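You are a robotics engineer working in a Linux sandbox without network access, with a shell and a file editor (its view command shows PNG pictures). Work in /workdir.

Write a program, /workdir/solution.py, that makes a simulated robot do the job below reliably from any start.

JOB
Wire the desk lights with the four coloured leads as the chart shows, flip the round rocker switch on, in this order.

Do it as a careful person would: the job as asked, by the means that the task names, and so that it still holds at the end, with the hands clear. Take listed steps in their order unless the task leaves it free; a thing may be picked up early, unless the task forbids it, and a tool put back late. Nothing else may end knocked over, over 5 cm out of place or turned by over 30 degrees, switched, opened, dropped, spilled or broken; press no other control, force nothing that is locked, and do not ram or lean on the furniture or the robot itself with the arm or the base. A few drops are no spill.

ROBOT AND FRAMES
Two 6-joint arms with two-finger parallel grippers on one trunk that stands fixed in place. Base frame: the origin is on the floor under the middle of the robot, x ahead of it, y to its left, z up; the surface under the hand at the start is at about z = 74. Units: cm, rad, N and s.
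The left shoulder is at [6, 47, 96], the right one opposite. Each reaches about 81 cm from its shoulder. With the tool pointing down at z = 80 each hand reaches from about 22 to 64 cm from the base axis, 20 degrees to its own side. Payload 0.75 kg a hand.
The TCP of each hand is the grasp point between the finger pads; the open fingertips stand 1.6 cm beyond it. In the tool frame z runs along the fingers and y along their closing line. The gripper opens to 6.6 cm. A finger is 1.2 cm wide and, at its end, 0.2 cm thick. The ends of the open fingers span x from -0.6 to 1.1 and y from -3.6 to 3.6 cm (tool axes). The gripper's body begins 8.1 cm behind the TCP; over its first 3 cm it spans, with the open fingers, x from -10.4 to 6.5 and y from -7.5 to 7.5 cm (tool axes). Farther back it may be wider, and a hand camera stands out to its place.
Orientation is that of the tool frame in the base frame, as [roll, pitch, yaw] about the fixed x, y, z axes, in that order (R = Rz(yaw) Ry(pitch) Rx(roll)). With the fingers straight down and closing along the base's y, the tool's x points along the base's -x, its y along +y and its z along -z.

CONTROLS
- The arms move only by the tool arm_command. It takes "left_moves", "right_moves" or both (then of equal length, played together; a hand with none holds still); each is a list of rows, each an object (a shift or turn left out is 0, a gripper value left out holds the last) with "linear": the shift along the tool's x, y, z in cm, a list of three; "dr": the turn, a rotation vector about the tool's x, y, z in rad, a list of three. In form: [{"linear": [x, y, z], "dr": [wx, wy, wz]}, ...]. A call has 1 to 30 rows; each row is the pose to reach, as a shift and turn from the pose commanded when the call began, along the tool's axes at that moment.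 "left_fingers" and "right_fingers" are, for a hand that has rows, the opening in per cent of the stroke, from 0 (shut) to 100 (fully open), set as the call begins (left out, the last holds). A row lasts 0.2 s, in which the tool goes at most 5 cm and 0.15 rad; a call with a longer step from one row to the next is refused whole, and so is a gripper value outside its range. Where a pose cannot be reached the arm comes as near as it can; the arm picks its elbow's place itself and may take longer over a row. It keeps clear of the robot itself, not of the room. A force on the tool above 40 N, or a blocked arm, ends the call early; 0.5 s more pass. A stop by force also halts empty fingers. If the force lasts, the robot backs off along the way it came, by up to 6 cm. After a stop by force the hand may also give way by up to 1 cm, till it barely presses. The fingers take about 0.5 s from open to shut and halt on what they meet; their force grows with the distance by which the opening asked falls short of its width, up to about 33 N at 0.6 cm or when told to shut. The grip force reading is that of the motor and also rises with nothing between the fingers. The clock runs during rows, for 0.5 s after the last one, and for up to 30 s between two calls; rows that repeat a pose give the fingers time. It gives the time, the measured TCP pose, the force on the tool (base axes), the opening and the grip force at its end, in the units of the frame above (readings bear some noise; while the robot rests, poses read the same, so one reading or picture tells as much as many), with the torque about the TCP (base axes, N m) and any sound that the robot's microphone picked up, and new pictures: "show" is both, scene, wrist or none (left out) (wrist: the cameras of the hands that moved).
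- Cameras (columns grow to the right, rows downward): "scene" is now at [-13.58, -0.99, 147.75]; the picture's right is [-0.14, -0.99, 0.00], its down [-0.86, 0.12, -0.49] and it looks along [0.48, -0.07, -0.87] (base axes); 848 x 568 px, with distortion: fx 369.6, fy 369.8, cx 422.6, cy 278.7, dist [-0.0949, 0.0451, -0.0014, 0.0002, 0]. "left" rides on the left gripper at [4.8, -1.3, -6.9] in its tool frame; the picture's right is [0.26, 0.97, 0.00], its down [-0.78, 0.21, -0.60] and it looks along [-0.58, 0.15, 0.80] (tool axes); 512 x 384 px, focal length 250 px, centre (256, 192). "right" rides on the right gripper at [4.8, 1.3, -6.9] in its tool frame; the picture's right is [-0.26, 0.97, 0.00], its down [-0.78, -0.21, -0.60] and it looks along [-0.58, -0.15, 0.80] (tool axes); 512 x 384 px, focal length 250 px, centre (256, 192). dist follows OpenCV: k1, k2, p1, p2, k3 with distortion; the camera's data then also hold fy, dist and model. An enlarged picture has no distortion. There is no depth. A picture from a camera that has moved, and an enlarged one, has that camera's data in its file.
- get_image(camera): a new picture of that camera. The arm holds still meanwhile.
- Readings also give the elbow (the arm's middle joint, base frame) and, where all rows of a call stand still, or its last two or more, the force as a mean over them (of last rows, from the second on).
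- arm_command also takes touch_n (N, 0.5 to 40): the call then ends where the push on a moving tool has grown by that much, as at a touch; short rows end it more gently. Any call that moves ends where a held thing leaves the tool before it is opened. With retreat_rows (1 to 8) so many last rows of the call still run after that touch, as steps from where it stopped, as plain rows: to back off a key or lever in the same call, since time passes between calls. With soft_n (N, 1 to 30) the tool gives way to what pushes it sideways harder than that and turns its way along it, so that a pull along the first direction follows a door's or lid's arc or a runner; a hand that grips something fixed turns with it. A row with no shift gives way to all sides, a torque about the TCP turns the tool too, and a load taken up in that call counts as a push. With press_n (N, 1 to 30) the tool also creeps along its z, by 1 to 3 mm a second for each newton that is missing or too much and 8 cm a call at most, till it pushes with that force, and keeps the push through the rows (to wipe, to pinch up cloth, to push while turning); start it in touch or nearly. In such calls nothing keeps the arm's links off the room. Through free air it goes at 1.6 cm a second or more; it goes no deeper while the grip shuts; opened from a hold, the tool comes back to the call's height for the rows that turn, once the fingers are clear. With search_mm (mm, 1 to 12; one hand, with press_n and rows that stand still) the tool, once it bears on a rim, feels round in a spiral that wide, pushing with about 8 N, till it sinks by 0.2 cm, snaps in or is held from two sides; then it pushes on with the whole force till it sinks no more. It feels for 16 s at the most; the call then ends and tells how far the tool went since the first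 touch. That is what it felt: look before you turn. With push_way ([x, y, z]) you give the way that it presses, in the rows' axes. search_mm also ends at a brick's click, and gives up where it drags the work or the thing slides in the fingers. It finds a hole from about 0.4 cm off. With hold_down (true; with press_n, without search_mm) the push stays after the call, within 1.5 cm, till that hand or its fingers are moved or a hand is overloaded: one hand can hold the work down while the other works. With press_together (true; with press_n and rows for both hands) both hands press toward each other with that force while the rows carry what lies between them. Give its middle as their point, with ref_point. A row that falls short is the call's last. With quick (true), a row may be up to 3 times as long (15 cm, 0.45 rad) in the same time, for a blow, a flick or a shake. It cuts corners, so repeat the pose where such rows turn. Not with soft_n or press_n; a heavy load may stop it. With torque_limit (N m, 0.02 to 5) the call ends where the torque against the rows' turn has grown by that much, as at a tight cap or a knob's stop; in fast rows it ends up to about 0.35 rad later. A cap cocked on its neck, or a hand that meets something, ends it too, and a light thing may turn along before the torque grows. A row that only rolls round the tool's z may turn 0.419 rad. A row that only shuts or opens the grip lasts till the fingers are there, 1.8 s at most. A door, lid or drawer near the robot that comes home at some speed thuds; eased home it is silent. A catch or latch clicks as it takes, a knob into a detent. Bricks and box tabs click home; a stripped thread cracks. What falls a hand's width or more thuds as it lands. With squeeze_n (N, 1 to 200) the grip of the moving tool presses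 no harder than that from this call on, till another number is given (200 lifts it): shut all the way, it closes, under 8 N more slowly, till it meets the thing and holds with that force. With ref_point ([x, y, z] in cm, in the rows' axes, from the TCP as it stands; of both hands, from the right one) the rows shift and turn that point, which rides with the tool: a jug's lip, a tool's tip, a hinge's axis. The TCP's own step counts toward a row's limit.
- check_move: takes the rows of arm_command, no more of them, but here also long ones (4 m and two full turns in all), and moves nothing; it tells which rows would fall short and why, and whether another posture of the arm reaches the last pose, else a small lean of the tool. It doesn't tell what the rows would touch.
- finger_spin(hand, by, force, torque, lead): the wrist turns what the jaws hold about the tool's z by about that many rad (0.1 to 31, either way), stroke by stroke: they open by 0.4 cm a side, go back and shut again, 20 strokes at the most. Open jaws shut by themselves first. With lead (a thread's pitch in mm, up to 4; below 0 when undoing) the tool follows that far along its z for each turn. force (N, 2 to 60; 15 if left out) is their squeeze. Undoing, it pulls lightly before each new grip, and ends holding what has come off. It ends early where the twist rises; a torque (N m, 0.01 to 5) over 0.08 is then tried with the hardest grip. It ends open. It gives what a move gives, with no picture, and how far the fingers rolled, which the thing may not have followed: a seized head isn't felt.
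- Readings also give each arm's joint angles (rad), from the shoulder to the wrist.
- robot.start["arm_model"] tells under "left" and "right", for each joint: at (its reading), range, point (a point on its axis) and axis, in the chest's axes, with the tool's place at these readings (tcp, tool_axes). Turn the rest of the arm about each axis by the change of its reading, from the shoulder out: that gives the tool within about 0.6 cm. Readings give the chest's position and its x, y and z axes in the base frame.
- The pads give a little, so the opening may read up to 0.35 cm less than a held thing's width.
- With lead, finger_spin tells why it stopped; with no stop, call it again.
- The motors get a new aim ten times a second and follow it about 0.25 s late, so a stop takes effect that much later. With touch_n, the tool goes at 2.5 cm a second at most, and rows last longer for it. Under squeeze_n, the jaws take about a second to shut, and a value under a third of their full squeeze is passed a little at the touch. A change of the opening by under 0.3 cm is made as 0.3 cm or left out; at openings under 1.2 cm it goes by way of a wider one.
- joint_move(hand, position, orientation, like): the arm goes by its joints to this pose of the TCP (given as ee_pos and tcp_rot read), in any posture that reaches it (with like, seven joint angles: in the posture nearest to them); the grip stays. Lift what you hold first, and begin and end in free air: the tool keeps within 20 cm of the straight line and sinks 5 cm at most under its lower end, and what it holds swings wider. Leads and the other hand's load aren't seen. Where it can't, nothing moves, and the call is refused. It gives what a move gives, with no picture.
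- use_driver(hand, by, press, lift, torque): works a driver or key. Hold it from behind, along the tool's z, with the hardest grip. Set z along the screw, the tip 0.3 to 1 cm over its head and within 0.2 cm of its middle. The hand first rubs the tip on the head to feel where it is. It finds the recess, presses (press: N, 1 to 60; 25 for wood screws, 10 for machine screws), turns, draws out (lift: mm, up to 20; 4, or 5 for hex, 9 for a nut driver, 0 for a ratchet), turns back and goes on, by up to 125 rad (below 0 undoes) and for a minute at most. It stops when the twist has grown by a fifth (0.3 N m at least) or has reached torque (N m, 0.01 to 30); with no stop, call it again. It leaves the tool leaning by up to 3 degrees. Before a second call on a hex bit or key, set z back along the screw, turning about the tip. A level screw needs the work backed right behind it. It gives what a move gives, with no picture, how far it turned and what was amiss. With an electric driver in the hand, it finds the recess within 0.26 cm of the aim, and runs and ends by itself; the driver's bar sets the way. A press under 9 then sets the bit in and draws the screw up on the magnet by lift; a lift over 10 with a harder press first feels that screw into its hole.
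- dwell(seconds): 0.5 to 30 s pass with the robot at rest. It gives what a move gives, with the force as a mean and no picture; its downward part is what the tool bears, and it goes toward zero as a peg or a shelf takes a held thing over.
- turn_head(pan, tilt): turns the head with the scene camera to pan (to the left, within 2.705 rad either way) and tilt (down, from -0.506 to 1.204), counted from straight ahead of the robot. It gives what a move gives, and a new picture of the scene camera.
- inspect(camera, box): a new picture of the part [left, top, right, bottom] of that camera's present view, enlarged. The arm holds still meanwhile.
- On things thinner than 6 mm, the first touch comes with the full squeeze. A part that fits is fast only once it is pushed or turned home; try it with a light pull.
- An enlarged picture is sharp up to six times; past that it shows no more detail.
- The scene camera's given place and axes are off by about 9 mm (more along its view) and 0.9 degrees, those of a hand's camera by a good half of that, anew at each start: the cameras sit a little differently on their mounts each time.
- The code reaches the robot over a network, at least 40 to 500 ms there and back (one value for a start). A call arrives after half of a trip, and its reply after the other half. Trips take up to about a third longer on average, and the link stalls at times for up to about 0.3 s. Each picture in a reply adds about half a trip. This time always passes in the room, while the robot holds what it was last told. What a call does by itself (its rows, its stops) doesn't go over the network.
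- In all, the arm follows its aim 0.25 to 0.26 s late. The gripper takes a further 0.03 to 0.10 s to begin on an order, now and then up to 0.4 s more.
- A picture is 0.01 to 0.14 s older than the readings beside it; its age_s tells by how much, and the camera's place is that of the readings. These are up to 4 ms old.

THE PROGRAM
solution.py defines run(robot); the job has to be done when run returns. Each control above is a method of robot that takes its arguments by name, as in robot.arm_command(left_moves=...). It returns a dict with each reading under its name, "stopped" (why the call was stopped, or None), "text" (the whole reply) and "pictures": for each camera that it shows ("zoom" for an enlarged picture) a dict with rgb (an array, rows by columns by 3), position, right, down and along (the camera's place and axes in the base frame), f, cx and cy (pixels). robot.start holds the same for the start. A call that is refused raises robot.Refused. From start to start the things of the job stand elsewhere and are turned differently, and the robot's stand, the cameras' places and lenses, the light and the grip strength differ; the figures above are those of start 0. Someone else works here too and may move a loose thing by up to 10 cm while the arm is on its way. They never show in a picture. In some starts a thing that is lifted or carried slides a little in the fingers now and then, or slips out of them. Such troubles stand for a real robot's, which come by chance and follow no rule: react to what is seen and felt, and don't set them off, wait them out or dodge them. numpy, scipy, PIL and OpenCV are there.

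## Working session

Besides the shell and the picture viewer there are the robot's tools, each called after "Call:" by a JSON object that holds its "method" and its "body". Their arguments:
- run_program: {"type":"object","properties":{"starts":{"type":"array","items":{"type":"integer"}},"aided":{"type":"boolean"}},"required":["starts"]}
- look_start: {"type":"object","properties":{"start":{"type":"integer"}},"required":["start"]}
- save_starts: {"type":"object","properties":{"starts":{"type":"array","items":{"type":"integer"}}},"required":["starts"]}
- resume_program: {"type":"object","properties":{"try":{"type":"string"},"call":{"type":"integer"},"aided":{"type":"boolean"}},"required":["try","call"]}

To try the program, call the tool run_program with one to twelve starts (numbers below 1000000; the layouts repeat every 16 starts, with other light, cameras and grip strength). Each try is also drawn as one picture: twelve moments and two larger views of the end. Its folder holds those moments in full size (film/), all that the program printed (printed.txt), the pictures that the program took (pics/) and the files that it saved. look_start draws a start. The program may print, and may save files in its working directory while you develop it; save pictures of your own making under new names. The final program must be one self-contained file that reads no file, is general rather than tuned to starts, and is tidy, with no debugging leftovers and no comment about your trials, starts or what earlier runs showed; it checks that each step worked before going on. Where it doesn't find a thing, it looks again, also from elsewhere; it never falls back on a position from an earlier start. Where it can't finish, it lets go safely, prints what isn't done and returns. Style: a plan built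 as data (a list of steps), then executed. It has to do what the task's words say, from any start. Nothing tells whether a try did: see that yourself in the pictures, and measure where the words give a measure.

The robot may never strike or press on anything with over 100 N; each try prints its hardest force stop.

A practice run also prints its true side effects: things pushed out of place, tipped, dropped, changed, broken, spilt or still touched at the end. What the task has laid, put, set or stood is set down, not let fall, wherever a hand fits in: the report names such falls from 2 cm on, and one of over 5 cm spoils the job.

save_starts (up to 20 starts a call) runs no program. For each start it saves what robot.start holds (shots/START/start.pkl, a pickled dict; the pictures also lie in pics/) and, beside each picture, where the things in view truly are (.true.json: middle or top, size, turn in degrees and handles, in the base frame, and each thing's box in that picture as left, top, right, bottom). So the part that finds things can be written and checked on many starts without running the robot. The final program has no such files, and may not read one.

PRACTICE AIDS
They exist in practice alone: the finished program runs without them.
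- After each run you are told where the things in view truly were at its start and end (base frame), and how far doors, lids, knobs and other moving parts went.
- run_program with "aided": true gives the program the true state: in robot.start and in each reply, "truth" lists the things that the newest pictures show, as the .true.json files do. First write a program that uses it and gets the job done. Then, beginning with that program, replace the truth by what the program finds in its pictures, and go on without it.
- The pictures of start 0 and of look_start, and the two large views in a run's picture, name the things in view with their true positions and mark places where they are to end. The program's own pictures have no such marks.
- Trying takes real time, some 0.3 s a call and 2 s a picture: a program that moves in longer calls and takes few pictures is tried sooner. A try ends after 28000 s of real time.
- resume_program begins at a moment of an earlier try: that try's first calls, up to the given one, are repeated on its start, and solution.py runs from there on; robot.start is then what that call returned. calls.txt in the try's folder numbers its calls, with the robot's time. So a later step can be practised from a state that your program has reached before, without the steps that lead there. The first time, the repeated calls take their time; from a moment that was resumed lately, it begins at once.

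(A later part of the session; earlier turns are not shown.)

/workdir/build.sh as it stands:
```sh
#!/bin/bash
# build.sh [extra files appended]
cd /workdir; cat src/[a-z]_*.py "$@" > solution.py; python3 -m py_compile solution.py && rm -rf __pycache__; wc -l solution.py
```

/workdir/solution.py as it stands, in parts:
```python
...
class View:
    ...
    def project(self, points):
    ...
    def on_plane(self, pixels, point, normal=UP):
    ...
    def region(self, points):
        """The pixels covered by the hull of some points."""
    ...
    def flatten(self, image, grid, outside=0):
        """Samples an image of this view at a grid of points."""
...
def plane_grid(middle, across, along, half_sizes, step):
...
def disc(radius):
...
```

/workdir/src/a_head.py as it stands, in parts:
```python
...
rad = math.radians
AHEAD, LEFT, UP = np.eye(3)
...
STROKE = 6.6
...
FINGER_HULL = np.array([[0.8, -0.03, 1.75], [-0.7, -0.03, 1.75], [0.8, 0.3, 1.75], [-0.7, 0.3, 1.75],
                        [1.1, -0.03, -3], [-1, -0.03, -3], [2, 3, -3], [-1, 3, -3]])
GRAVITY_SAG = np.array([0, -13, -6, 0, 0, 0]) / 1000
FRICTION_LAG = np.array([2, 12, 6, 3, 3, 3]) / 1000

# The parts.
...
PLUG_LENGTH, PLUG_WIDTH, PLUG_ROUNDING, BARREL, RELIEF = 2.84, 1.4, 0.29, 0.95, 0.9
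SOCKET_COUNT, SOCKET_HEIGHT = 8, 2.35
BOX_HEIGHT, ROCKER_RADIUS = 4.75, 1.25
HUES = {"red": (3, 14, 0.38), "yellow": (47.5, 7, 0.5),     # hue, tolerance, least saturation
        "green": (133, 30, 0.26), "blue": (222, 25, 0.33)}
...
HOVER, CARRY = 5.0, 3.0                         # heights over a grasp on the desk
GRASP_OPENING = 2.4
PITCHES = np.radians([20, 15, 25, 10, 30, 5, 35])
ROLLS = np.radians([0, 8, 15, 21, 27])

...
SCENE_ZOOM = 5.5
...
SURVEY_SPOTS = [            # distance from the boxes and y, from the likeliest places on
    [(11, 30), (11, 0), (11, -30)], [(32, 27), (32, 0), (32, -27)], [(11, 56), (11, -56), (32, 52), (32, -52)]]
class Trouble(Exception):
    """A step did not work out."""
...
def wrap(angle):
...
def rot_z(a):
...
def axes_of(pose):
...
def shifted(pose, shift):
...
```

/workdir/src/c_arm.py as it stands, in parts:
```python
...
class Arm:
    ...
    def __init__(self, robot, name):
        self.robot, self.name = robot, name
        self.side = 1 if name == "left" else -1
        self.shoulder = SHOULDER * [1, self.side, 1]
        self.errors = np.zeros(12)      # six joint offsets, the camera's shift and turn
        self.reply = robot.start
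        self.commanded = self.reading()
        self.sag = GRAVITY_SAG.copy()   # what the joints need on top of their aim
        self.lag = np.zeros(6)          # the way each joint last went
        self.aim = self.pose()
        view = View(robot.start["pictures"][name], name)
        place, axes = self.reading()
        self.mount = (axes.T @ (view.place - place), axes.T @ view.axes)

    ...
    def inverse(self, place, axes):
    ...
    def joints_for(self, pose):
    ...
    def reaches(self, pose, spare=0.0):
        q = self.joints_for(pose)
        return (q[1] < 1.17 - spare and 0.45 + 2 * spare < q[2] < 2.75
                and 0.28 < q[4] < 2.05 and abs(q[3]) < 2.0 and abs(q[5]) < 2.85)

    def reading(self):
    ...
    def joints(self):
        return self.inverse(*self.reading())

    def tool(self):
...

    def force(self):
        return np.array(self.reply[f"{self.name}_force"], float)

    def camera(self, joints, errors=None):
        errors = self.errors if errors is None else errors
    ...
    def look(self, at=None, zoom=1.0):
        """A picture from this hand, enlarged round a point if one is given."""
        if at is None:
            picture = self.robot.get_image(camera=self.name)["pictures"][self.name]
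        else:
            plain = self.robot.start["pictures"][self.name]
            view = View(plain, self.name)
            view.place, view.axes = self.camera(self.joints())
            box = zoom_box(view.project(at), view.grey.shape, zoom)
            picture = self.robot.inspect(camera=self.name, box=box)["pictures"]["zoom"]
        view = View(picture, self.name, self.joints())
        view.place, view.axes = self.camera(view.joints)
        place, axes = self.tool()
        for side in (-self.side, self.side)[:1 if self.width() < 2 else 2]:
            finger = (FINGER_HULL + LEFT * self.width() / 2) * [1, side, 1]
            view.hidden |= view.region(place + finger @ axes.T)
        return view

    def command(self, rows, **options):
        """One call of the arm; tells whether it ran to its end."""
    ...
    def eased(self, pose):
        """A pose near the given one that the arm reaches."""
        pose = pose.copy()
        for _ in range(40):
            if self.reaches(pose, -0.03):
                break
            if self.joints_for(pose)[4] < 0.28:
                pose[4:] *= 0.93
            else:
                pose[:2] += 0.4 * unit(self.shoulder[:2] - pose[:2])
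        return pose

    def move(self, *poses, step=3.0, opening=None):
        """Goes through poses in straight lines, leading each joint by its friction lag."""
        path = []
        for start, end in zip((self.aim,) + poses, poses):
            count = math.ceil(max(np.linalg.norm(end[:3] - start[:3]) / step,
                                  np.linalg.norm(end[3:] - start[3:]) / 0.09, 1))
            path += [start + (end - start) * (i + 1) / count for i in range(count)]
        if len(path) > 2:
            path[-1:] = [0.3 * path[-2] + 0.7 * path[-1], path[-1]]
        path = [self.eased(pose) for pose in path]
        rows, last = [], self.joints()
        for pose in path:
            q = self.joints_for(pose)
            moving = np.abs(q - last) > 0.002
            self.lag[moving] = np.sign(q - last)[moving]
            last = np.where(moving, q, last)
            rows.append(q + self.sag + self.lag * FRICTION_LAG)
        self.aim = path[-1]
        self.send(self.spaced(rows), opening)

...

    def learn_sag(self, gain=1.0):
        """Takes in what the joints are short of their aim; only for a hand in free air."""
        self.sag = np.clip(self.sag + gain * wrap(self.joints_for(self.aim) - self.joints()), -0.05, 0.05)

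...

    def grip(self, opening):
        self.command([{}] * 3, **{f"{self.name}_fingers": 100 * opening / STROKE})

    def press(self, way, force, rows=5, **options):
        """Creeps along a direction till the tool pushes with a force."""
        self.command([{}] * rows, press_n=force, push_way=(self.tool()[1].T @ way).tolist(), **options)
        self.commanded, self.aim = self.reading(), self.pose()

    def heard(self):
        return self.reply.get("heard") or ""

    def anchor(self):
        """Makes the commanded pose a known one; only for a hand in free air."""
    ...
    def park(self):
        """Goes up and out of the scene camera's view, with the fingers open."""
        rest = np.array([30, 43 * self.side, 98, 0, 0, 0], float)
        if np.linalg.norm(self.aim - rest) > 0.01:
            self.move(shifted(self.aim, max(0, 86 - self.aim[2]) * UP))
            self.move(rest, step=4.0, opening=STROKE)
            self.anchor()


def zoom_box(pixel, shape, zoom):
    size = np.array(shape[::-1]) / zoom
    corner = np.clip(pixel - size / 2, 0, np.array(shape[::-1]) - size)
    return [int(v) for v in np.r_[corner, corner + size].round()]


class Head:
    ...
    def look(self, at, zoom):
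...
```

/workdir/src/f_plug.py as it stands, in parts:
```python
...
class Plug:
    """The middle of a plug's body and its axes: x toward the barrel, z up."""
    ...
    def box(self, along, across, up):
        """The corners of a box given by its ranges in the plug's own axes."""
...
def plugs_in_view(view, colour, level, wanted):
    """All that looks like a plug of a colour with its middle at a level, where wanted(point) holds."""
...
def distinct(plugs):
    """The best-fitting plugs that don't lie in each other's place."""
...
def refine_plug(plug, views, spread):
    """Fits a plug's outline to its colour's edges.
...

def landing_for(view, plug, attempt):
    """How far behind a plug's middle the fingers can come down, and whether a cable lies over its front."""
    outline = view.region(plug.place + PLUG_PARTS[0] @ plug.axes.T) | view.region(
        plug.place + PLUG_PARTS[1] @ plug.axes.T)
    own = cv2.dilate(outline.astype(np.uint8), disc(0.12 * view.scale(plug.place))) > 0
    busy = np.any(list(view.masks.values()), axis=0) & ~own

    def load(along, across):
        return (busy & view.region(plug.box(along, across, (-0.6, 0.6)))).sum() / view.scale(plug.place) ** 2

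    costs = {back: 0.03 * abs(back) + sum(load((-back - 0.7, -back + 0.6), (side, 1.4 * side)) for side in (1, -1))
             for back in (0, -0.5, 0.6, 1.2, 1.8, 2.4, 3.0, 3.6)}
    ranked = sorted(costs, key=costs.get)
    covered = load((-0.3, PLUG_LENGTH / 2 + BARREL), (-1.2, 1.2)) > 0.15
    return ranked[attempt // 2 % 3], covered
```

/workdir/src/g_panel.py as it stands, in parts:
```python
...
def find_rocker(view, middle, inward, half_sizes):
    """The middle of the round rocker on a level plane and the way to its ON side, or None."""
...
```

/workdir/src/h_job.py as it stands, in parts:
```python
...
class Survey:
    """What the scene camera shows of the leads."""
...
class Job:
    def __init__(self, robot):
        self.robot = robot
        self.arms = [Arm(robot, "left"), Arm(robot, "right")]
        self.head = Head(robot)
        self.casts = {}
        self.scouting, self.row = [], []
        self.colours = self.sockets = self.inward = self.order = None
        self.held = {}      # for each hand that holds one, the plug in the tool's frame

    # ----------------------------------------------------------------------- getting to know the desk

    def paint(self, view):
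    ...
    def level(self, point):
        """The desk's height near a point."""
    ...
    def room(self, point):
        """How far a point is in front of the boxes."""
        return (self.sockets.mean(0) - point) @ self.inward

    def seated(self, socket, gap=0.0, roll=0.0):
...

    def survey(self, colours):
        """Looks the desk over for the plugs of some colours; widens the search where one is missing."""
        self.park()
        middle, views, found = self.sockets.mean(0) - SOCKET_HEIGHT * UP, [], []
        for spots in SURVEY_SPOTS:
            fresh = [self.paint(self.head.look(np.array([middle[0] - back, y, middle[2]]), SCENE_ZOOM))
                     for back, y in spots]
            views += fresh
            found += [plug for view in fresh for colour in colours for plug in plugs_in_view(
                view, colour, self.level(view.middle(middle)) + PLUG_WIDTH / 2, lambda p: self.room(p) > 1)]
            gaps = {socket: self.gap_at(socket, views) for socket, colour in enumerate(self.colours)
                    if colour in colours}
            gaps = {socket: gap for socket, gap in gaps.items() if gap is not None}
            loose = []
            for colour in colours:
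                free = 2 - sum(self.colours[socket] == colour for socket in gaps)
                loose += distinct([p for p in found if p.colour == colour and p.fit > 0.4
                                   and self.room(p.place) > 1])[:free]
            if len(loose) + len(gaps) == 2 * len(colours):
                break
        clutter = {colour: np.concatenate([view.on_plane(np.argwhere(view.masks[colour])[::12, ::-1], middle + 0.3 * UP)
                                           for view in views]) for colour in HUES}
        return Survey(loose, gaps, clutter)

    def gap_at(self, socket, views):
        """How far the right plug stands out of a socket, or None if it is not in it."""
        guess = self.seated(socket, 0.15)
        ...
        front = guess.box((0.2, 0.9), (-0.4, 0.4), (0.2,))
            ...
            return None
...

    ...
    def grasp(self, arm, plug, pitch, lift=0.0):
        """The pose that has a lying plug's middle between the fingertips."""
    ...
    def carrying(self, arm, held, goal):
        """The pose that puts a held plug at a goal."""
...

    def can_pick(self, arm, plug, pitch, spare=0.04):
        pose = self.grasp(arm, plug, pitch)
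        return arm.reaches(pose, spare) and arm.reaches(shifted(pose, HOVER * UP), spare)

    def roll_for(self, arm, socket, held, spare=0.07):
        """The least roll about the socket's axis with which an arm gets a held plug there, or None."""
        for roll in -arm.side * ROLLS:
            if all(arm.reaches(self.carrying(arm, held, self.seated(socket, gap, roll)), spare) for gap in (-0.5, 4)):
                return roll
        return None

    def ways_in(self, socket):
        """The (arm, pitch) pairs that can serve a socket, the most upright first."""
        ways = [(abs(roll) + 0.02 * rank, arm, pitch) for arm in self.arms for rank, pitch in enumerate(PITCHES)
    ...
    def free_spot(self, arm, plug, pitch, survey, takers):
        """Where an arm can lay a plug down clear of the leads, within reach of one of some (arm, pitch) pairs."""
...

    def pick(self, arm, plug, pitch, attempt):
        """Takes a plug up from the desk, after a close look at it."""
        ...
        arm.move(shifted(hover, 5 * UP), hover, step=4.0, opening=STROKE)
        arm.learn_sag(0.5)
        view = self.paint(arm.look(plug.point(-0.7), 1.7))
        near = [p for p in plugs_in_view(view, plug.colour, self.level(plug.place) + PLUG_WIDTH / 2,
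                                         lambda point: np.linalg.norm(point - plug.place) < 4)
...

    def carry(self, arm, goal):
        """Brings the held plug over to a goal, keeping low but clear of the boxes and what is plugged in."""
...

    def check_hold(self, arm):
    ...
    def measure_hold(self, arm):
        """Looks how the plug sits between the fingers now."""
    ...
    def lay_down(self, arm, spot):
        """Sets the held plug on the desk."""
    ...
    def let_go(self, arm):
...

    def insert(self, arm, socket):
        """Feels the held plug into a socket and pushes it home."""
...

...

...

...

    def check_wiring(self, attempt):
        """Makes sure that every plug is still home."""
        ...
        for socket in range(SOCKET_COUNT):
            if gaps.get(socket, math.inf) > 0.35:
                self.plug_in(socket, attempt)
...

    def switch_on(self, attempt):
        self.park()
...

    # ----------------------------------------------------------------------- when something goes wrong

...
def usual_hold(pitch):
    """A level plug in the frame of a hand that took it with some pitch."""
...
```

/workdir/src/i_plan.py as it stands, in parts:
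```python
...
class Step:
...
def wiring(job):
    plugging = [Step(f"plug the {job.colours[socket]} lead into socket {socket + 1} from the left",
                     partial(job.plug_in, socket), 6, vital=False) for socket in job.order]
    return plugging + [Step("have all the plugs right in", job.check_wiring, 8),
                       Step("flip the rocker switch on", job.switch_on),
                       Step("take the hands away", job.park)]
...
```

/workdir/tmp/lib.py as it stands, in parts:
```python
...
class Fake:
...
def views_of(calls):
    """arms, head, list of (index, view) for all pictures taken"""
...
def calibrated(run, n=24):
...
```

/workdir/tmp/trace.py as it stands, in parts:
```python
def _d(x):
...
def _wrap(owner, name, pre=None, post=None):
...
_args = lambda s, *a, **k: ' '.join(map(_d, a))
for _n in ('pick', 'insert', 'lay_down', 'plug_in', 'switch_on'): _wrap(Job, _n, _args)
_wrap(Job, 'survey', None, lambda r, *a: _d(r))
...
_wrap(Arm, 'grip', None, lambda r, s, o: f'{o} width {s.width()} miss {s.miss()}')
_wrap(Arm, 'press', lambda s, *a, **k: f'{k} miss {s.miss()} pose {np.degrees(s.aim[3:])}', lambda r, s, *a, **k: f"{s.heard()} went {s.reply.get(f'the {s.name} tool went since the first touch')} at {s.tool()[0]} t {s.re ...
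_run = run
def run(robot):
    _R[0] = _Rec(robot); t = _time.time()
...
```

View /workdir/tmp/o.png

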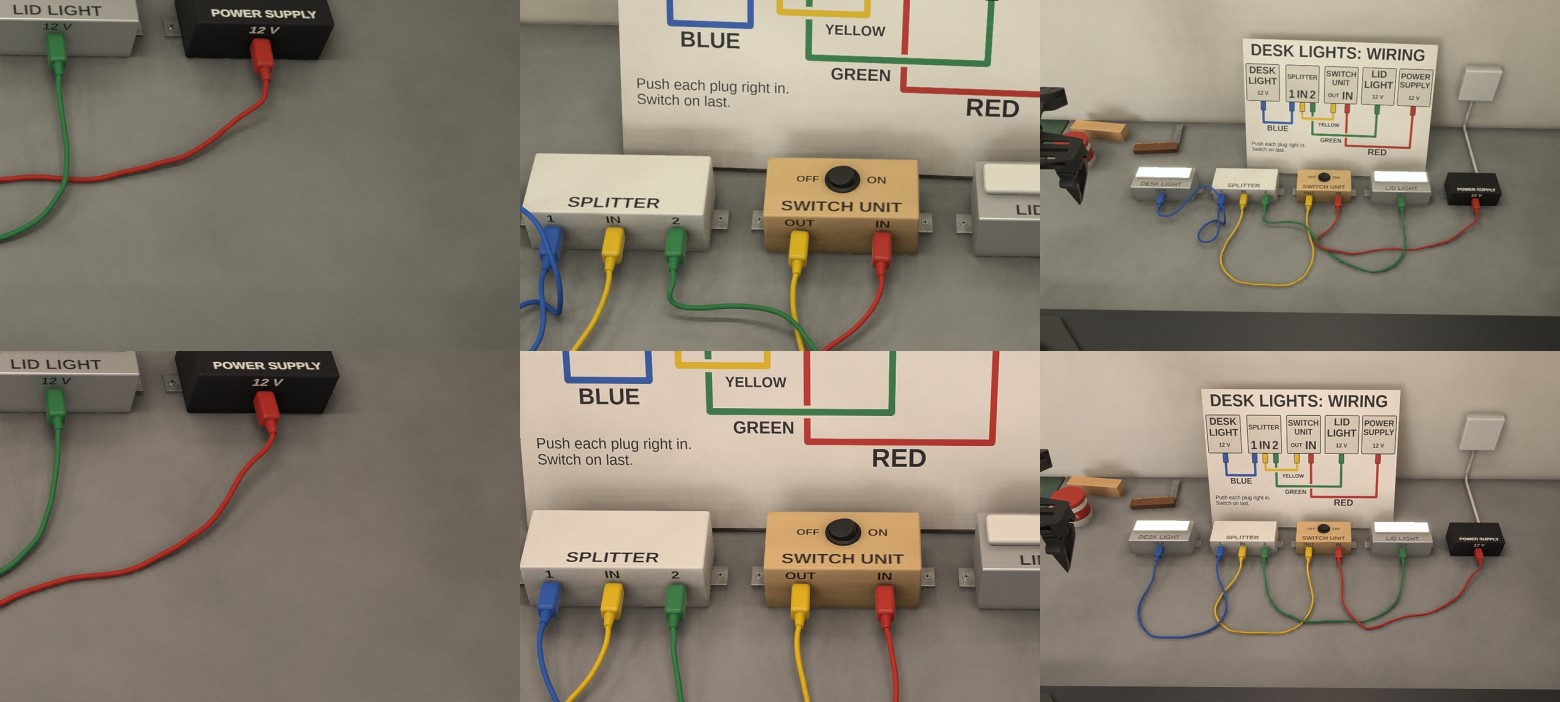

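```bash
cd /workdir && cp -r src tmp/src_v1 && python3 - <<'E'
import re
def sub(fn, old, new, n=1):
    s=open(fn).read(); assert s.count(old)>=1, (fn, old); 
    if n==1: assert s.count(old)==1, (fn, old, s.count(old))
    open(fn,'w').write(s.replace(old,new))
a='src/a_head.py'
sub(a,'''GRAVITY_SAG = np.array([0, -13, -6, 0, 0, 0]) / 1000
FRICTION_LAG = np.array([2, 12, 6, 3, 3, 3]) / 1000
''','''BODY_HULL = np.array([[6.5, 2.5, -8.1], [6.5, -2.5, -8.1], [0, 7.5, -8.1], [0, -7.5, -8.1], [0, 0, 0]])
PLATE_EDGE = 18.8                               # the gripper's body has to stay ahead of this x
GRAVITY_SAG = np.array([0, -10, -7, 0, 0, 0]) / 1000
LEANING_SAG = np.array([0, -16, 0, 0, 0, 0]) / 1000     # times the sine of the upper arm's lean
FRICTION_LAG = np.array([2, 15, 5, 2, 2, 2]) / 1000
''')
sub(a,'BOX_HEIGHT, ROCKER_RADIUS = 4.75, 1.25','BOX_HEIGHT, ROCKER_RADIUS = 4.6, 1.25')
c='src/c_arm.py'
sub(c,'''        self.sag = GRAVITY_SAG.copy()   # what the joints need on top of their aim
''','''        self.trim = np.zeros(6)         # what the joints need beyond their usual sag and lag
''')
sub(c,'''        return (q[1] < 1.17 - spare and 0.45 + 2 * spare < q[2] < 2.75
                and 0.28 < q[4] < 2.05 and abs(q[3]) < 2.0 and abs(q[5]) < 2.85)
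''','''        return (q[1] < 1.17 - spare and 0.45 + 2 * spare < q[2] < 2.75 and 0.2 + 2 * spare < q[4] < 2.05
                and abs(q[3]) < 2.0 and abs(q[5]) < 2.85 and plate_clearance(pose) > 20 * spare)
''')
sub(c,'''        return self.inverse(*self.reading())
''','''        angles = np.delete(self.reply[f"{self.name}_joint angles"], 2)      # the third joint is never used
        return angles * np.where([1, 0, 0, 1, 0, 1], -self.side, 1)
''')
sub(c,'''    def force(self):
        return np.array(self.reply[f"{self.name}_force"], float)

''','')
sub(c,'''            if self.joints_for(pose)[4] < 0.28:
                pose[4:] *= 0.93
''','''            if plate_clearance(pose) < -0.5:
                pose[0] += 0.4
            elif self.joints_for(pose)[4] < 0.2:
                pose[4:] *= 0.93
''')
sub(c,'''        rows, last = [], self.joints()
        for pose in path:
            q = self.joints_for(pose)
            moving = np.abs(q - last) > 0.002
            self.lag[moving] = np.sign(q - last)[moving]
            last = np.where(moving, q, last)
            rows.append(q + self.sag + self.lag * FRICTION_LAG)
''','''        rows, last = [], self.joints_for(self.aim)
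        for pose in path:
            q = self.joints_for(pose)
            moving = np.abs(q - last) > 0.002
            self.lag[moving] = np.sign(q - last)[moving]
            last = np.where(moving, q, last)
            rows.append(q + GRAVITY_SAG + math.sin(q[1]) * LEANING_SAG + self.lag * FRICTION_LAG + self.trim)
''')
s=open(c).read()
i=s.index('    def learn_sag'); j=s.index('    def grip')
s=s[:i]+'''    def creep(self, *poses):
        """Goes on in short steps, making up each time for half of what the joints were short."""
        for pose in poses:
            self.trim = np.clip(self.trim + 0.5 * wrap(self.joints_for(self.aim) - self.joints()), -0.04, 0.04)
            self.move(pose, step=0.8)

    def miss(self):
        return self.aim[:3] - self.tool()[0]

'''+s[j:]
open(c,'w').write(s)
sub(c,'''        """Creeps along a direction till the tool pushes with a force."""
        self.command([{}] * rows, press_n=force, push_way=(self.tool()[1].T @ way).tolist(), **options)
        self.commanded, self.aim = self.reading(), self.pose()

    def heard(self):
        return self.reply.get("heard") or ""
''','''        """Advances along a direction till the tool pushes with a force; returns what was heard."""
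        self.command([{}] * rows, press_n=force, push_way=(self.tool()[1].T @ way).tolist(), **options)
        self.commanded, self.aim = self.reading(), self.pose()
        return self.reply.get("heard") or ""

    def sunk(self):
        """How far the tool went after the first touch of the last search."""
        return np.array(self.reply.get(f"the {self.name} tool went since the first touch", np.zeros(3)), float)
''')
sub(c,'''            self.move(rest, step=4.0, opening=STROKE)
            self.anchor()
''','''            self.trim[:] = 0
            self.move(rest, step=4.0, opening=STROKE)
            self.anchor()
''')
sub(c,'''def zoom_box(''','''def plate_clearance(pose):
    return pose[0] + (BODY_HULL @ axes_of(pose)[0]).min() - PLATE_EDGE


def zoom_box(''')
sub(c,'''        for side in (-self.side, self.side)[:1 if self.width() < 2 else 2]:
            finger = (FINGER_HULL + LEFT * self.width() / 2) * [1, side, 1]
            view.hidden |= view.region(place + finger @ axes.T)
''','''        for side in (-self.side, self.side)[:1 if self.width() < 2 else 2]:
            view.hidden |= view.region(place + finger_hull(self.width(), side) @ axes.T)
''')
sub(c,'''def plate_clearance(''','''def finger_hull(opening, side):
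    return (FINGER_HULL + LEFT * opening / 2) * [1, side, 1]


def plate_clearance(''')
g='src/g_panel.py'
s=open(g).read().rstrip('\n')+'''


def lamps_lit(before, after, middle, inward):
    """How many patches on top of the boxes have lit up between two views."""
    step = 0.2
    grid = plane_grid(middle, np.cross(UP, inward), inward, (48, 5), step)
    dark, bright = (view.flatten(view.rgb.min(2), grid).astype(np.float32) for view in (before, after))
    lit = cv2.morphologyEx((bright - dark > 10).astype(np.uint8), cv2.MORPH_OPEN, disc(0.6 / step))
    return cv2.connectedComponents(lit)[0] - 1


'''
open(g,'w').write(s)
E
cat > /tmp/newjob.py <<'E'
s=open('/workdir/src/h_job.py').read()
def sub(old,new):
    global s
    assert s.count(old)==1,(old,s.count(old)); s=s.replace(old,new)
def between(a,b,new):
    global s
    i=s.index(a); j=s.index(b,i); s=s[:i]+new+s[j:]
sub('''        self.held = {}      # for each hand that holds one, the plug in the tool's frame
''','''        self.held = {}      # for each hand that holds one, the plug in the tool's frame
        self.fumbles = 0    # grasps that have failed in a row
        self.unlit = None   # a view of the lamps before the switch is touched
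''')
between('    def survey(self, colours):','    def gap_at(','''    def desk_views(self):
        """Yields more and more views of the desk: from the head first, then from the hands."""
        self.park()
        face, _, desk = self.sockets.mean(0) - SOCKET_HEIGHT * UP
        for spots in SURVEY_SPOTS:
            yield [self.head.look(np.array([face - back, y, desk]), SCENE_ZOOM) for back, y in spots]
        for arm in self.arms:
            views = []
            for y in (30, 8):
                arm.move(np.array([29, y * arm.side, desk + 15, 0, rad(-25), 0]), step=4.0)
                views.append(arm.look())
            arm.park()
            yield views

    def survey(self, colours):
        """Looks the desk over for the plugs of some colours; widens the search where one is missing."""
        middle, views, found = self.sockets.mean(0) - SOCKET_HEIGHT * UP, [], []
        for fresh in self.desk_views():
            views += map(self.paint, fresh)
            found += [plug for view in fresh for colour in colours for plug in plugs_in_view(
                view, colour, self.level(view.middle(middle)) + PLUG_WIDTH / 2, lambda p: self.room(p) > 0.5)]
            gaps = {socket: gap for socket, colour in enumerate(self.colours) if colour in colours
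                    for gap in [self.gap_at(socket, views)] if gap is not None}
            seated = [self.seated(socket, gap) for socket, gap in gaps.items()]
            loose = []
            for colour in colours:
                free = 2 - sum(plug.colour == colour for plug in seated)
                loose += distinct([p for p in found if p.colour == colour and p.fit > 0.4
                                   and not self.mistaken(p, seated, views[0])])[:free]
            if len(loose) + len(gaps) == 2 * len(colours):
                break
        clutter = {colour: np.concatenate([
            view.on_plane(np.argwhere(view.masks[colour])[::12, ::-1], middle + 0.3 * UP)
            for view in views if view.camera == "scene"]) for colour in HUES}
        return Survey(loose, gaps, clutter)

    def mistaken(self, plug, seated, view):
        """Whether what seems to lie on the desk is really a plug in its socket, or part of a box."""
        return self.room(plug.place) < 0.6 or any(
            np.linalg.norm(view.on_plane(view.project(other.place), plug.place) - plug.place) < 1.6
            for other in seated if other.colour == plug.colour)

''')
between('    def can_pick(','    def roll_for(','''    def can_pick(self, arm, plug, pitch, spare=0.04):
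        """Whether a grasp is within reach and keeps the fingers off the boxes."""
        pose = self.grasp(arm, plug, pitch)
        fingers = pose[:3] + np.r_[finger_hull(GRASP_OPENING, 1), finger_hull(GRASP_OPENING, -1)] @ axes_of(pose).T
        return (self.room(fingers).min() > 0.3 and arm.reaches(pose, spare)
                and arm.reaches(shifted(pose, HOVER * UP), spare))

    def any_pick(self, plug):
        """An (arm, pitch) pair that can take a plug up, or None."""
        return next(((arm, pitch) for pitch in np.r_[PITCHES, 0, -0.2, -0.4] for arm in self.arms
                     if self.can_pick(arm, plug, pitch)), None)

''')
sub('''        return (self.sockets.mean(0) - point) @ self.inward
''','''        return (self.sockets.mean(0) - point) @ self.inward
''')
between('    def pick(','    def carry(','''    def descend(self, arm, pose, back=0.0):
        """Brings the part-open fingers down to a grasp, landing some way behind it."""
        axes = axes_of(pose)
        landing = shifted(pose, -back * rot_z(pose[3])[:, 0])
        arm.move(shifted(landing, -3.6 * axes[:, 2]), opening=GRASP_OPENING)
        arm.creep(*(shifted(landing, -height * axes[:, 2]) for height in (2.6, 1.7, 0)))
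        if back:
            arm.move(pose, step=0.6)
        if arm.miss()[2] < -0.15:
            arm.creep(pose)

    def pick(self, arm, plug, pitch):
        """Takes a plug up from the desk, after a close look at it."""
        self.fumbles += 1
        hover = shifted(self.grasp(arm, plug, pitch), HOVER * UP)
        arm.move(shifted(hover, 5 * UP), hover, step=4.0, opening=STROKE)
        view = self.paint(arm.look(plug.point(-0.7), 1.7))
        near = [p for p in plugs_in_view(view, plug.colour, self.level(plug.place) + PLUG_WIDTH / 2,
                                         lambda point: np.linalg.norm(point - plug.place) < 4)
                if np.linalg.norm(p.place - plug.place) < 1.5 and p.fit > 0.35]
        if not near:
            raise Trouble(f"the {plug.colour} plug is not where it was seen")
        plug = refine_plug(max(near, key=lambda p: p.fit + 0.1 * p.axes[:, 0] @ plug.axes[:, 0]),
                           [view], (0.4, 0.4, 0.03, 0.05, 0.03, 0.2))
        if plug.fit < 0.8 or not self.can_pick(arm, plug, pitch, -0.02):
            raise Trouble(f"the {plug.colour} plug does not lie as it seemed")
        back, covered = landing_for(view, plug, self.fumbles // 3)
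        along = rot_z(plug.heading)[:, 0]
        pose = self.grasp(arm, plug, pitch, 0.35 * (self.fumbles == 2))
        if back < 0.7:
            pose, back = shifted(pose, -back * along), 0
        self.descend(arm, pose, back)
        arm.grip(0)
        if not PLUG_WIDTH - 0.3 < arm.width() < PLUG_WIDTH + 0.05:
            self.let_go(arm)
            raise Trouble(f"the fingers did not close on the {plug.colour} plug alone")
        place, axes = arm.tool()
        self.held[arm] = Plug(plug.colour, axes.T @ (plug.place - place) * [1, 0, 1], usual_hold(arm.pose()[4]).axes)
        if covered:
            arm.move(shifted(pose, 0.3 * UP), shifted(pose, 0.3 * UP - 4 * along), step=1.0)
        arm.move(shifted(arm.aim, CARRY * UP), step=1.2)
        self.check_hold(arm)

    def tug(self, colour, survey, plug):
        """Draws a plug that can't be taken, or isn't seen, into the open by its cable."""
        self.fumbles = 0
        own = survey.clutter[colour]
        own = own[(self.room(own) > 4) & (np.abs(own[:, 1]) < 60)]
        if not len(own):
            raise Trouble(f"the {colour} lead is not in sight")
        source = plug.place if plug else own[own[:, 0].argmin()]
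        others = np.concatenate([points for name, points in survey.clutter.items() if name != colour])
        tethers = [self.sockets[socket] for socket in survey.gaps]
        for cable in cable_stretches(colour, own, others, source):
            way = self.any_pick(cable)
            if way is None:
                continue
            arm, pitch = way
            pose = self.grasp(arm, cable, pitch)
            goals = [goal for angle in np.radians(range(0, 360, 20))
                     for goal in [shifted(pose, 9 * rot_z(angle)[:, 0] + UP)]
                     if self.room(goal[:3]) > 7 and arm.reaches(goal) and all(
                         np.linalg.norm(goal[:3] - t) < max(25, np.linalg.norm(pose[:3] - t)) for t in tethers)]
            if goals:
                break
        else:
            raise Trouble(f"the {colour} lead is out of reach")
        goal = max(goals, key=lambda g: np.linalg.norm(g[:3] - source) - 0.4 * abs(self.room(g[:3]) - 12))
        arm.move(shifted(pose, 10 * UP), shifted(pose, HOVER * UP), step=4.0)
        self.descend(arm, pose)
        arm.grip(0)
        arm.move(shifted(pose, UP), goal, shifted(goal, -0.8 * UP), step=1.2)
        self.let_go(arm)

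''')
sub('''        arm.learn_sag(0.5)
        arm.move(shifted(pose, 0.6 * UP), pose, step=0.8)
''','''        arm.creep(shifted(pose, 0.9 * UP), pose)
''')
between('    def insert(','    def check_wiring(','''    def inserting(self, arm, socket, gap):
        """The pose that has the held plug on a socket's axis, a gap away from the box."""
        roll = self.roll_for(arm, socket, self.held[arm], 0.0)
        if roll is None:
            raise Trouble("the socket is out of reach with this hold")
        return self.carrying(arm, self.held[arm], self.seated(socket, gap, roll))

    def line_up(self, arm, socket):
        """Brings the plug's tip before the hole, going only forward so that the joints' friction stays the same."""
        for _ in range(3):
            arm.move(self.inserting(arm, socket, 3), step=1.0)
            self.measure_hold(arm)
            arm.creep(*(self.inserting(arm, socket, BARREL + gap) for gap in (1.5, 1.05, 0.65, 0.3)))
            if np.linalg.norm(np.cross(arm.miss(), self.inward)) < 0.15:
                break

    def insert(self, arm, socket):
        """Feels the held plug into a socket and pushes it home."""
        self.carry(arm, self.seated(socket, 4, self.roll_for(arm, socket, self.held[arm], 0.0) or 0.0))
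        for width in (4, 5, 7):
            self.line_up(arm, socket)
            sound = arm.press(self.inward, 22, search_mm=width)
            if "snap" not in sound and arm.sunk() @ self.inward > 0.14:
                sound = arm.press(self.inward, 30, rows=15)
            if "snap" in sound:
                self.let_go(arm)
                return
            self.check_hold(arm)
            arm.move(shifted(arm.aim, -1.5 * self.inward), step=0.5)
        raise Trouble("the plug did not snap in")

    def push_home(self, socket, gap):
        """Takes a plug that is only part way in and pushes it on."""
        arm, pitch = self.ways_in(socket)[0]
        held = usual_hold(pitch)
        pose = self.carrying(arm, held, self.seated(socket, gap, self.roll_for(arm, socket, held)))
        arm.move(shifted(pose, 9 * UP - 3 * self.inward), step=4.0)
        self.descend(arm, pose)
        arm.grip(0)
        arm.press(self.inward, 30, rows=15)
        self.let_go(arm)

    def is_home(self, socket):
        self.park()
        gap = self.gap_at(socket, [self.paint(self.head.look(self.sockets[socket], SCENE_ZOOM))])
        return gap is not None and gap < HOME_GAP

    def plug_in(self, socket, attempt):
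        """Gets a plug of the right colour into a socket, by way of the other hand if need be."""
        colour, ways = self.colours[socket], self.ways_in(socket)
        partner = next(s for s, c in enumerate(self.colours) if c == colour and s != socket)
        passed = None
        for _ in range(4):
            survey = self.survey([colour])
            plugs = sorted(survey.loose, key=lambda p: p.place[1], reverse=socket < partner)
            if passed:
                plugs.sort(key=lambda p: np.linalg.norm(p.place - passed.place))
            plugs.sort(key=lambda p: self.any_pick(p) is None)
            plug = plugs[self.fumbles // 2 % len(plugs)] if plugs else None
            direct = [way for way in ways if plug and self.can_pick(way[0], plug, way[1])]
            if survey.gaps.get(socket, math.inf) < HOME_GAP:
                return
            if socket in survey.gaps:
                self.push_home(socket, survey.gaps[socket])
            elif not plug or not self.any_pick(plug) or self.fumbles > 3:
                self.tug(colour, survey, plug)
            elif direct:
                arm, pitch = direct[0]
                self.pick(arm, plug, pitch)
                self.insert(arm, socket)
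                self.fumbles = 0
                if self.is_home(socket):
                    return
            else:
                arm, pitch = self.any_pick(plug)
                passed = self.free_spot(arm, plug, pitch, survey, ways[:3])
                self.pick(arm, plug, pitch)
                self.lay_down(arm, passed)
                self.fumbles = 0
        raise Trouble("the plug is still not in")

''')
sub('gaps.get(socket, math.inf) > 0.35:','gaps.get(socket, math.inf) >= HOME_GAP:')
between('    def switch_on(','    # ----------------------------------------------------------------------- when something','''    def locate_rocker(self, middle):
        for aside in (0, 25, -25):
            spot = middle + aside * LEFT
            found = find_rocker(self.head.look(spot, SCENE_ZOOM), spot, self.inward, (16, 4))
            if found:
                return found
        raise Trouble("the rocker was not seen")

    def switch_on(self, attempt):
        """Presses the rocker's ON side with the shut fingers and sees that the lamps light."""
        self.park()
        middle = self.sockets.mean(0) + (BOX_HEIGHT - SOCKET_HEIGHT) * UP + 4 * self.inward
        self.unlit = self.unlit or self.head.look(middle, 2)
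        centre, on_side = self.locate_rocker(middle)
        arm = self.arms[int(centre[1] < 0)]
        angles = np.r_[math.atan2(*(centre - arm.shoulder)[1::-1]), rad(36), 0]

        def pose(height):
            tip = centre + 0.5 * on_side + height * UP
            return np.r_[tip - axes_of(np.r_[0, 0, 0, angles]) @ [0.6, 0, 1.6], angles]

        arm.move(shifted(pose(8), -3 * self.inward), pose(4), step=4.0, opening=STROKE)
        close = find_rocker(arm.look(centre, 1.5), centre, self.inward, (3, 3))
        if close:
            centre = close[0]
        arm.grip(0)
        arm.creep(pose(3.2), pose(2.4), pose(1.7))
        arm.press(-UP, min(12 + 8 * attempt, 30), rows=20)
        arm.move(pose(4), step=1.0)
        self.park()
        if lamps_lit(self.unlit, self.head.look(middle, 2), middle, self.inward) < 2:
            raise Trouble("the lamps did not light up")

''')
open('/workdir/src/h_job.py','w').write(s)

s=open('/workdir/src/f_plug.py').read()
sub('def landing_for(view, plug, attempt):','def landing_for(view, plug, rank):')
sub('''    return ranked[attempt // 2 % 3], covered
''','''    return ranked[rank], covered


def cable_stretches(colour, own, others, source):
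    """Bare, straight bits of a cable, laid out like plugs; those some 6 cm from a source come first."""
    near, apart, stretches = KDTree(own), KDTree(others), []
    for point in own[::15]:
        points = own[near.query_ball_point(point, 1.3)]
        spread, ways = np.linalg.eigh(np.cov(points[:, :2].T)) if len(points) > 10 else ([1, 1], None)
        if spread[0] < 0.05 and spread[1] > 0.3:
            cost = abs(np.linalg.norm(point - source) - 6) + 4 * max(0, 2 - apart.query(point)[0])
            stretches += [(cost, Plug(colour, points.mean(0), rot_z(math.atan2(*(side * ways[::-1, 1])))))
                          for side in np.sign(ways[0, 1]) * np.array([1, -1])]
    return [stretch for _, stretch in sorted(stretches, key=lambda s: s[0])]
''')
open('/workdir/src/f_plug.py','w').write(s)
s=open('/workdir/src/a_head.py').read()
sub('GRASP_OPENING = 2.4\n','GRASP_OPENING = 2.4\nHOME_GAP = 0.3                                  # a plug that seems to stand out by less is right in\n')
open('/workdir/src/a_head.py','w').write(s)
s=open('/workdir/src/i_plan.py').read()
sub('partial(job.plug_in, socket), 6, vital=False)','partial(job.plug_in, socket), 8, vital=False)')
sub('Step("flip the rocker switch on", job.switch_on),','Step("flip the rocker switch on", job.switch_on, 4),')
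open('/workdir/src/i_plan.py','w').write(s)
s=open('/workdir/tmp/dev.py').read()
sub("for _n in ('pick', 'insert', 'lay_down', 'plug_in', 'switch_on')","for _n in ('pick', 'insert', 'lay_down', 'plug_in', 'switch_on', 'push_home')")
sub('''f"{s.heard()} went''','''f"{r} went''')
sub("_run = run\n","""_wrap(Job, 'tug', lambda s, c, sv, p: f'{c} {_d(p)}')
_wrap(Job, 'is_home', None, lambda r, *a: r)
_wrap(None, 'lamps_lit', None, lambda r, *a: r)
_run = run
""")
open('/workdir/tmp/dev.py','w').write(s)
E
python3 /tmp/newjob.py && ./build.sh tmp/dev.py tmp/trace.py && grep -n "learn_sag\|settle\|heard()" solution.py; cat > tmp/t11.py <<'E'
exec(open('/workdir/tmp/lib.py').read())
for run in ('009_start0','009_start9'):
    calls=load(run); robot=Fake(calls); job=Job(robot); job.head.errors=np.zeros(6)
    arms,head,V=views_of(calls); S=[v for v in V if v.camera=='scene']
    x=48 if run[-1]=='0' else 53
    print(lamps_lit(S[-2],S[-1],np.array([x+4,0,78.6]),AHEAD), lamps_lit(S[-1],S[-1],np.array([x+4,0,78.6]),AHEAD))
E
python3 tmp/t11.py
```

```text
2 0
2 0Traceback (most recent call last):
  File "/tmp/newjob.py", line 297, in <module>
    sub("for _n in ('pick', 'insert', 'lay_down', 'plug_in', 'switch_on')","for _n in ('pick', 'insert', 'lay_down', 'plug_in', 'switch_on', 'push_home')")
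    ~~~^^^^^^^^^^^^^^^^^^^^^^^^^^^^^^^^^^^^^^^^^^^^^^^^^^^^^^^^^^^^^^^^^^^^^^^^^^^^^^^^^^^^^^^^^^^^^^^^^^^^^^^^^^^^^^^^^^^^^^^^^^^^^^^^^^^^^^^^^^^^^^^^^^^^
  File "/tmp/newjob.py", line 4, in sub
    assert s.count(old)==1,(old,s.count(old)); s=s.replace(old,new)
           ^^^^^^^^^^^^^^^
AssertionError: ("for _n in ('pick', 'insert', 'lay_down', 'plug_in', 'switch_on')", 0)
```

```bash
cd /workdir && python3 - <<'E'
s=open('/workdir/tmp/trace.py').read()
def sub(old,new):
    global s
    assert s.count(old)==1,(old,s.count(old)); s=s.replace(old,new)
sub("for _n in ('pick', 'insert', 'lay_down', 'plug_in', 'switch_on')","for _n in ('pick', 'insert', 'lay_down', 'plug_in', 'switch_on', 'push_home')")
sub('''f"{s.heard()} went''','''f"{r} went''')
sub("_run = run\n","""_wrap(Job, 'tug', lambda s, c, sv, p: f'{c} {_d(p)}')
_wrap(Job, 'is_home', None, lambda r, *a: r)
_wrap(None, 'lamps_lit', None, lambda r, *a: r)
_run = run
""")
open('/workdir/tmp/trace.py','w').write(s)
E
./build.sh tmp/dev.py tmp/trace.py; grep -n "learn_sag\|settle\|heard()" solution.py; python3 -m pyflakes solution.py 2>&1 | head; cat > tmp/t12.py <<'E'
exec(open('/workdir/tmp/lib.py').read())
calls,arms,head,V=calibrated('009_start0')
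job=Job(Fake(calls)); job.arms=arms; job.head=head
job.colours=('blue', 'blue', 'yellow', 'green', 'yellow', 'red', 'green', 'red'); job.inward=AHEAD
for x in (47.84,53.0):
  for y0 in (-3,1.6,5):
    job.sockets=np.array([[x,y0+y,76.4] for y in (35.4, 22.3, 17.5, 12.7, 3.2, -3.2, -17.0, -33.4)])
    print(x,y0,[' '.join(f'{a.name[0]}{np.degrees(p):.0f}/{np.degrees(job.roll_for(a,s,usual_hold(p))):.0f}' for a,p in job.ways_in(s)[:1])+f' n{len(job.ways_in(s))}' for s in range(8)])
job.sockets[:,0]=47.84
class A:
    pass
# tug planning on a recorded survey
views=[v for v in V if v.camera=='scene' and 253<v.index<=259]
mid=job.sockets.mean(0)-SOCKET_HEIGHT*UP
cl={c:np.concatenate([v.on_plane(np.argwhere(v.masks[c])[::12,::-1],mid+.3*UP) for v in views]) for c in HUES}
own=cl['blue']; own=own[job.room(own)>4]; t=time.time()
S=cable_stretches('blue',own,np.concatenate([cl[c] for c in cl if c!='blue']),np.array([21.2,5.1,75])); print(len(own),len(S),time.time()-t)
for p in S[:10]: w=job.any_pick(p); print(p.place,np.degrees(p.heading).round(),w and (w[0].name,w[1]))
E
python3 tmp/t12.py
```

```text
1473 solution.py
python3.13: No module named pyflakes
47.84 -3 ['l15/-0 n4', 'l20/-0 n7', 'l20/-0 n7', 'l20/-0 n7', 'l20/-0 n14', 'r20/0 n13', 'r20/0 n7', 'r10/0 n5']
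47.84 1.6 ['l10/-0 n5', 'l20/-0 n7', 'l20/-0 n7', 'l20/-0 n7', 'l20/-0 n14', 'r20/0 n14', 'r20/0 n7', 'r15/0 n3']
47.84 5 ['l10/-0 n5', 'l20/-0 n4', 'l20/-0 n7', 'l20/-0 n7', 'l20/-0 n11', 'l20/-0 n14', 'r20/0 n7', 'r15/0 n3']
53.0 -3 ['l20/-0 n4', 'l20/-0 n7', 'l20/-0 n7', 'l20/-0 n7', 'l25/-8 n13', 'r20/0 n8', 'r20/0 n7', 'r15/0 n5']
53.0 1.6 ['l15/-0 n5', 'l20/-0 n7', 'l20/-0 n7', 'l20/-0 n7', 'l20/-0 n10', 'r30/0 n13', 'r20/0 n7', 'r20/0 n4']
53.0 5 ['l15/-0 n6', 'l20/-0 n4', 'l20/-0 n7', 'l20/-0 n7', 'l20/-0 n7', 'l30/-0 n13', 'r20/0 n7', 'r20/0 n4']
1278 142 0.009087562561035156
[25.23  7.21 74.35] 36.0 ('left', np.float64(-0.2))
[25.23  7.21 74.35] -144.0 ('left', np.float64(0.3490658503988659))
[24.94  7.   74.35] 33.0 ('left', np.float64(-0.2))
[24.94  7.   74.35] -147.0 ('left', np.float64(0.3490658503988659))
[24.52  6.76 74.35] 29.0 ('left', np.float64(-0.4))
[24.52  6.76 74.35] -151.0 ('left', np.float64(0.3490658503988659))
[25.71  7.59 74.35] 43.0 ('left', np.float64(-0.2))
[25.71  7.59 74.35] -137.0 ('left', np.float64(0.3490658503988659))
[24.31  6.64 74.35] 28.0 ('left', np.float64(-0.4))
[24.31  6.64 74.35] -152.0 ('left', np.float64(0.3490658503988659))
```

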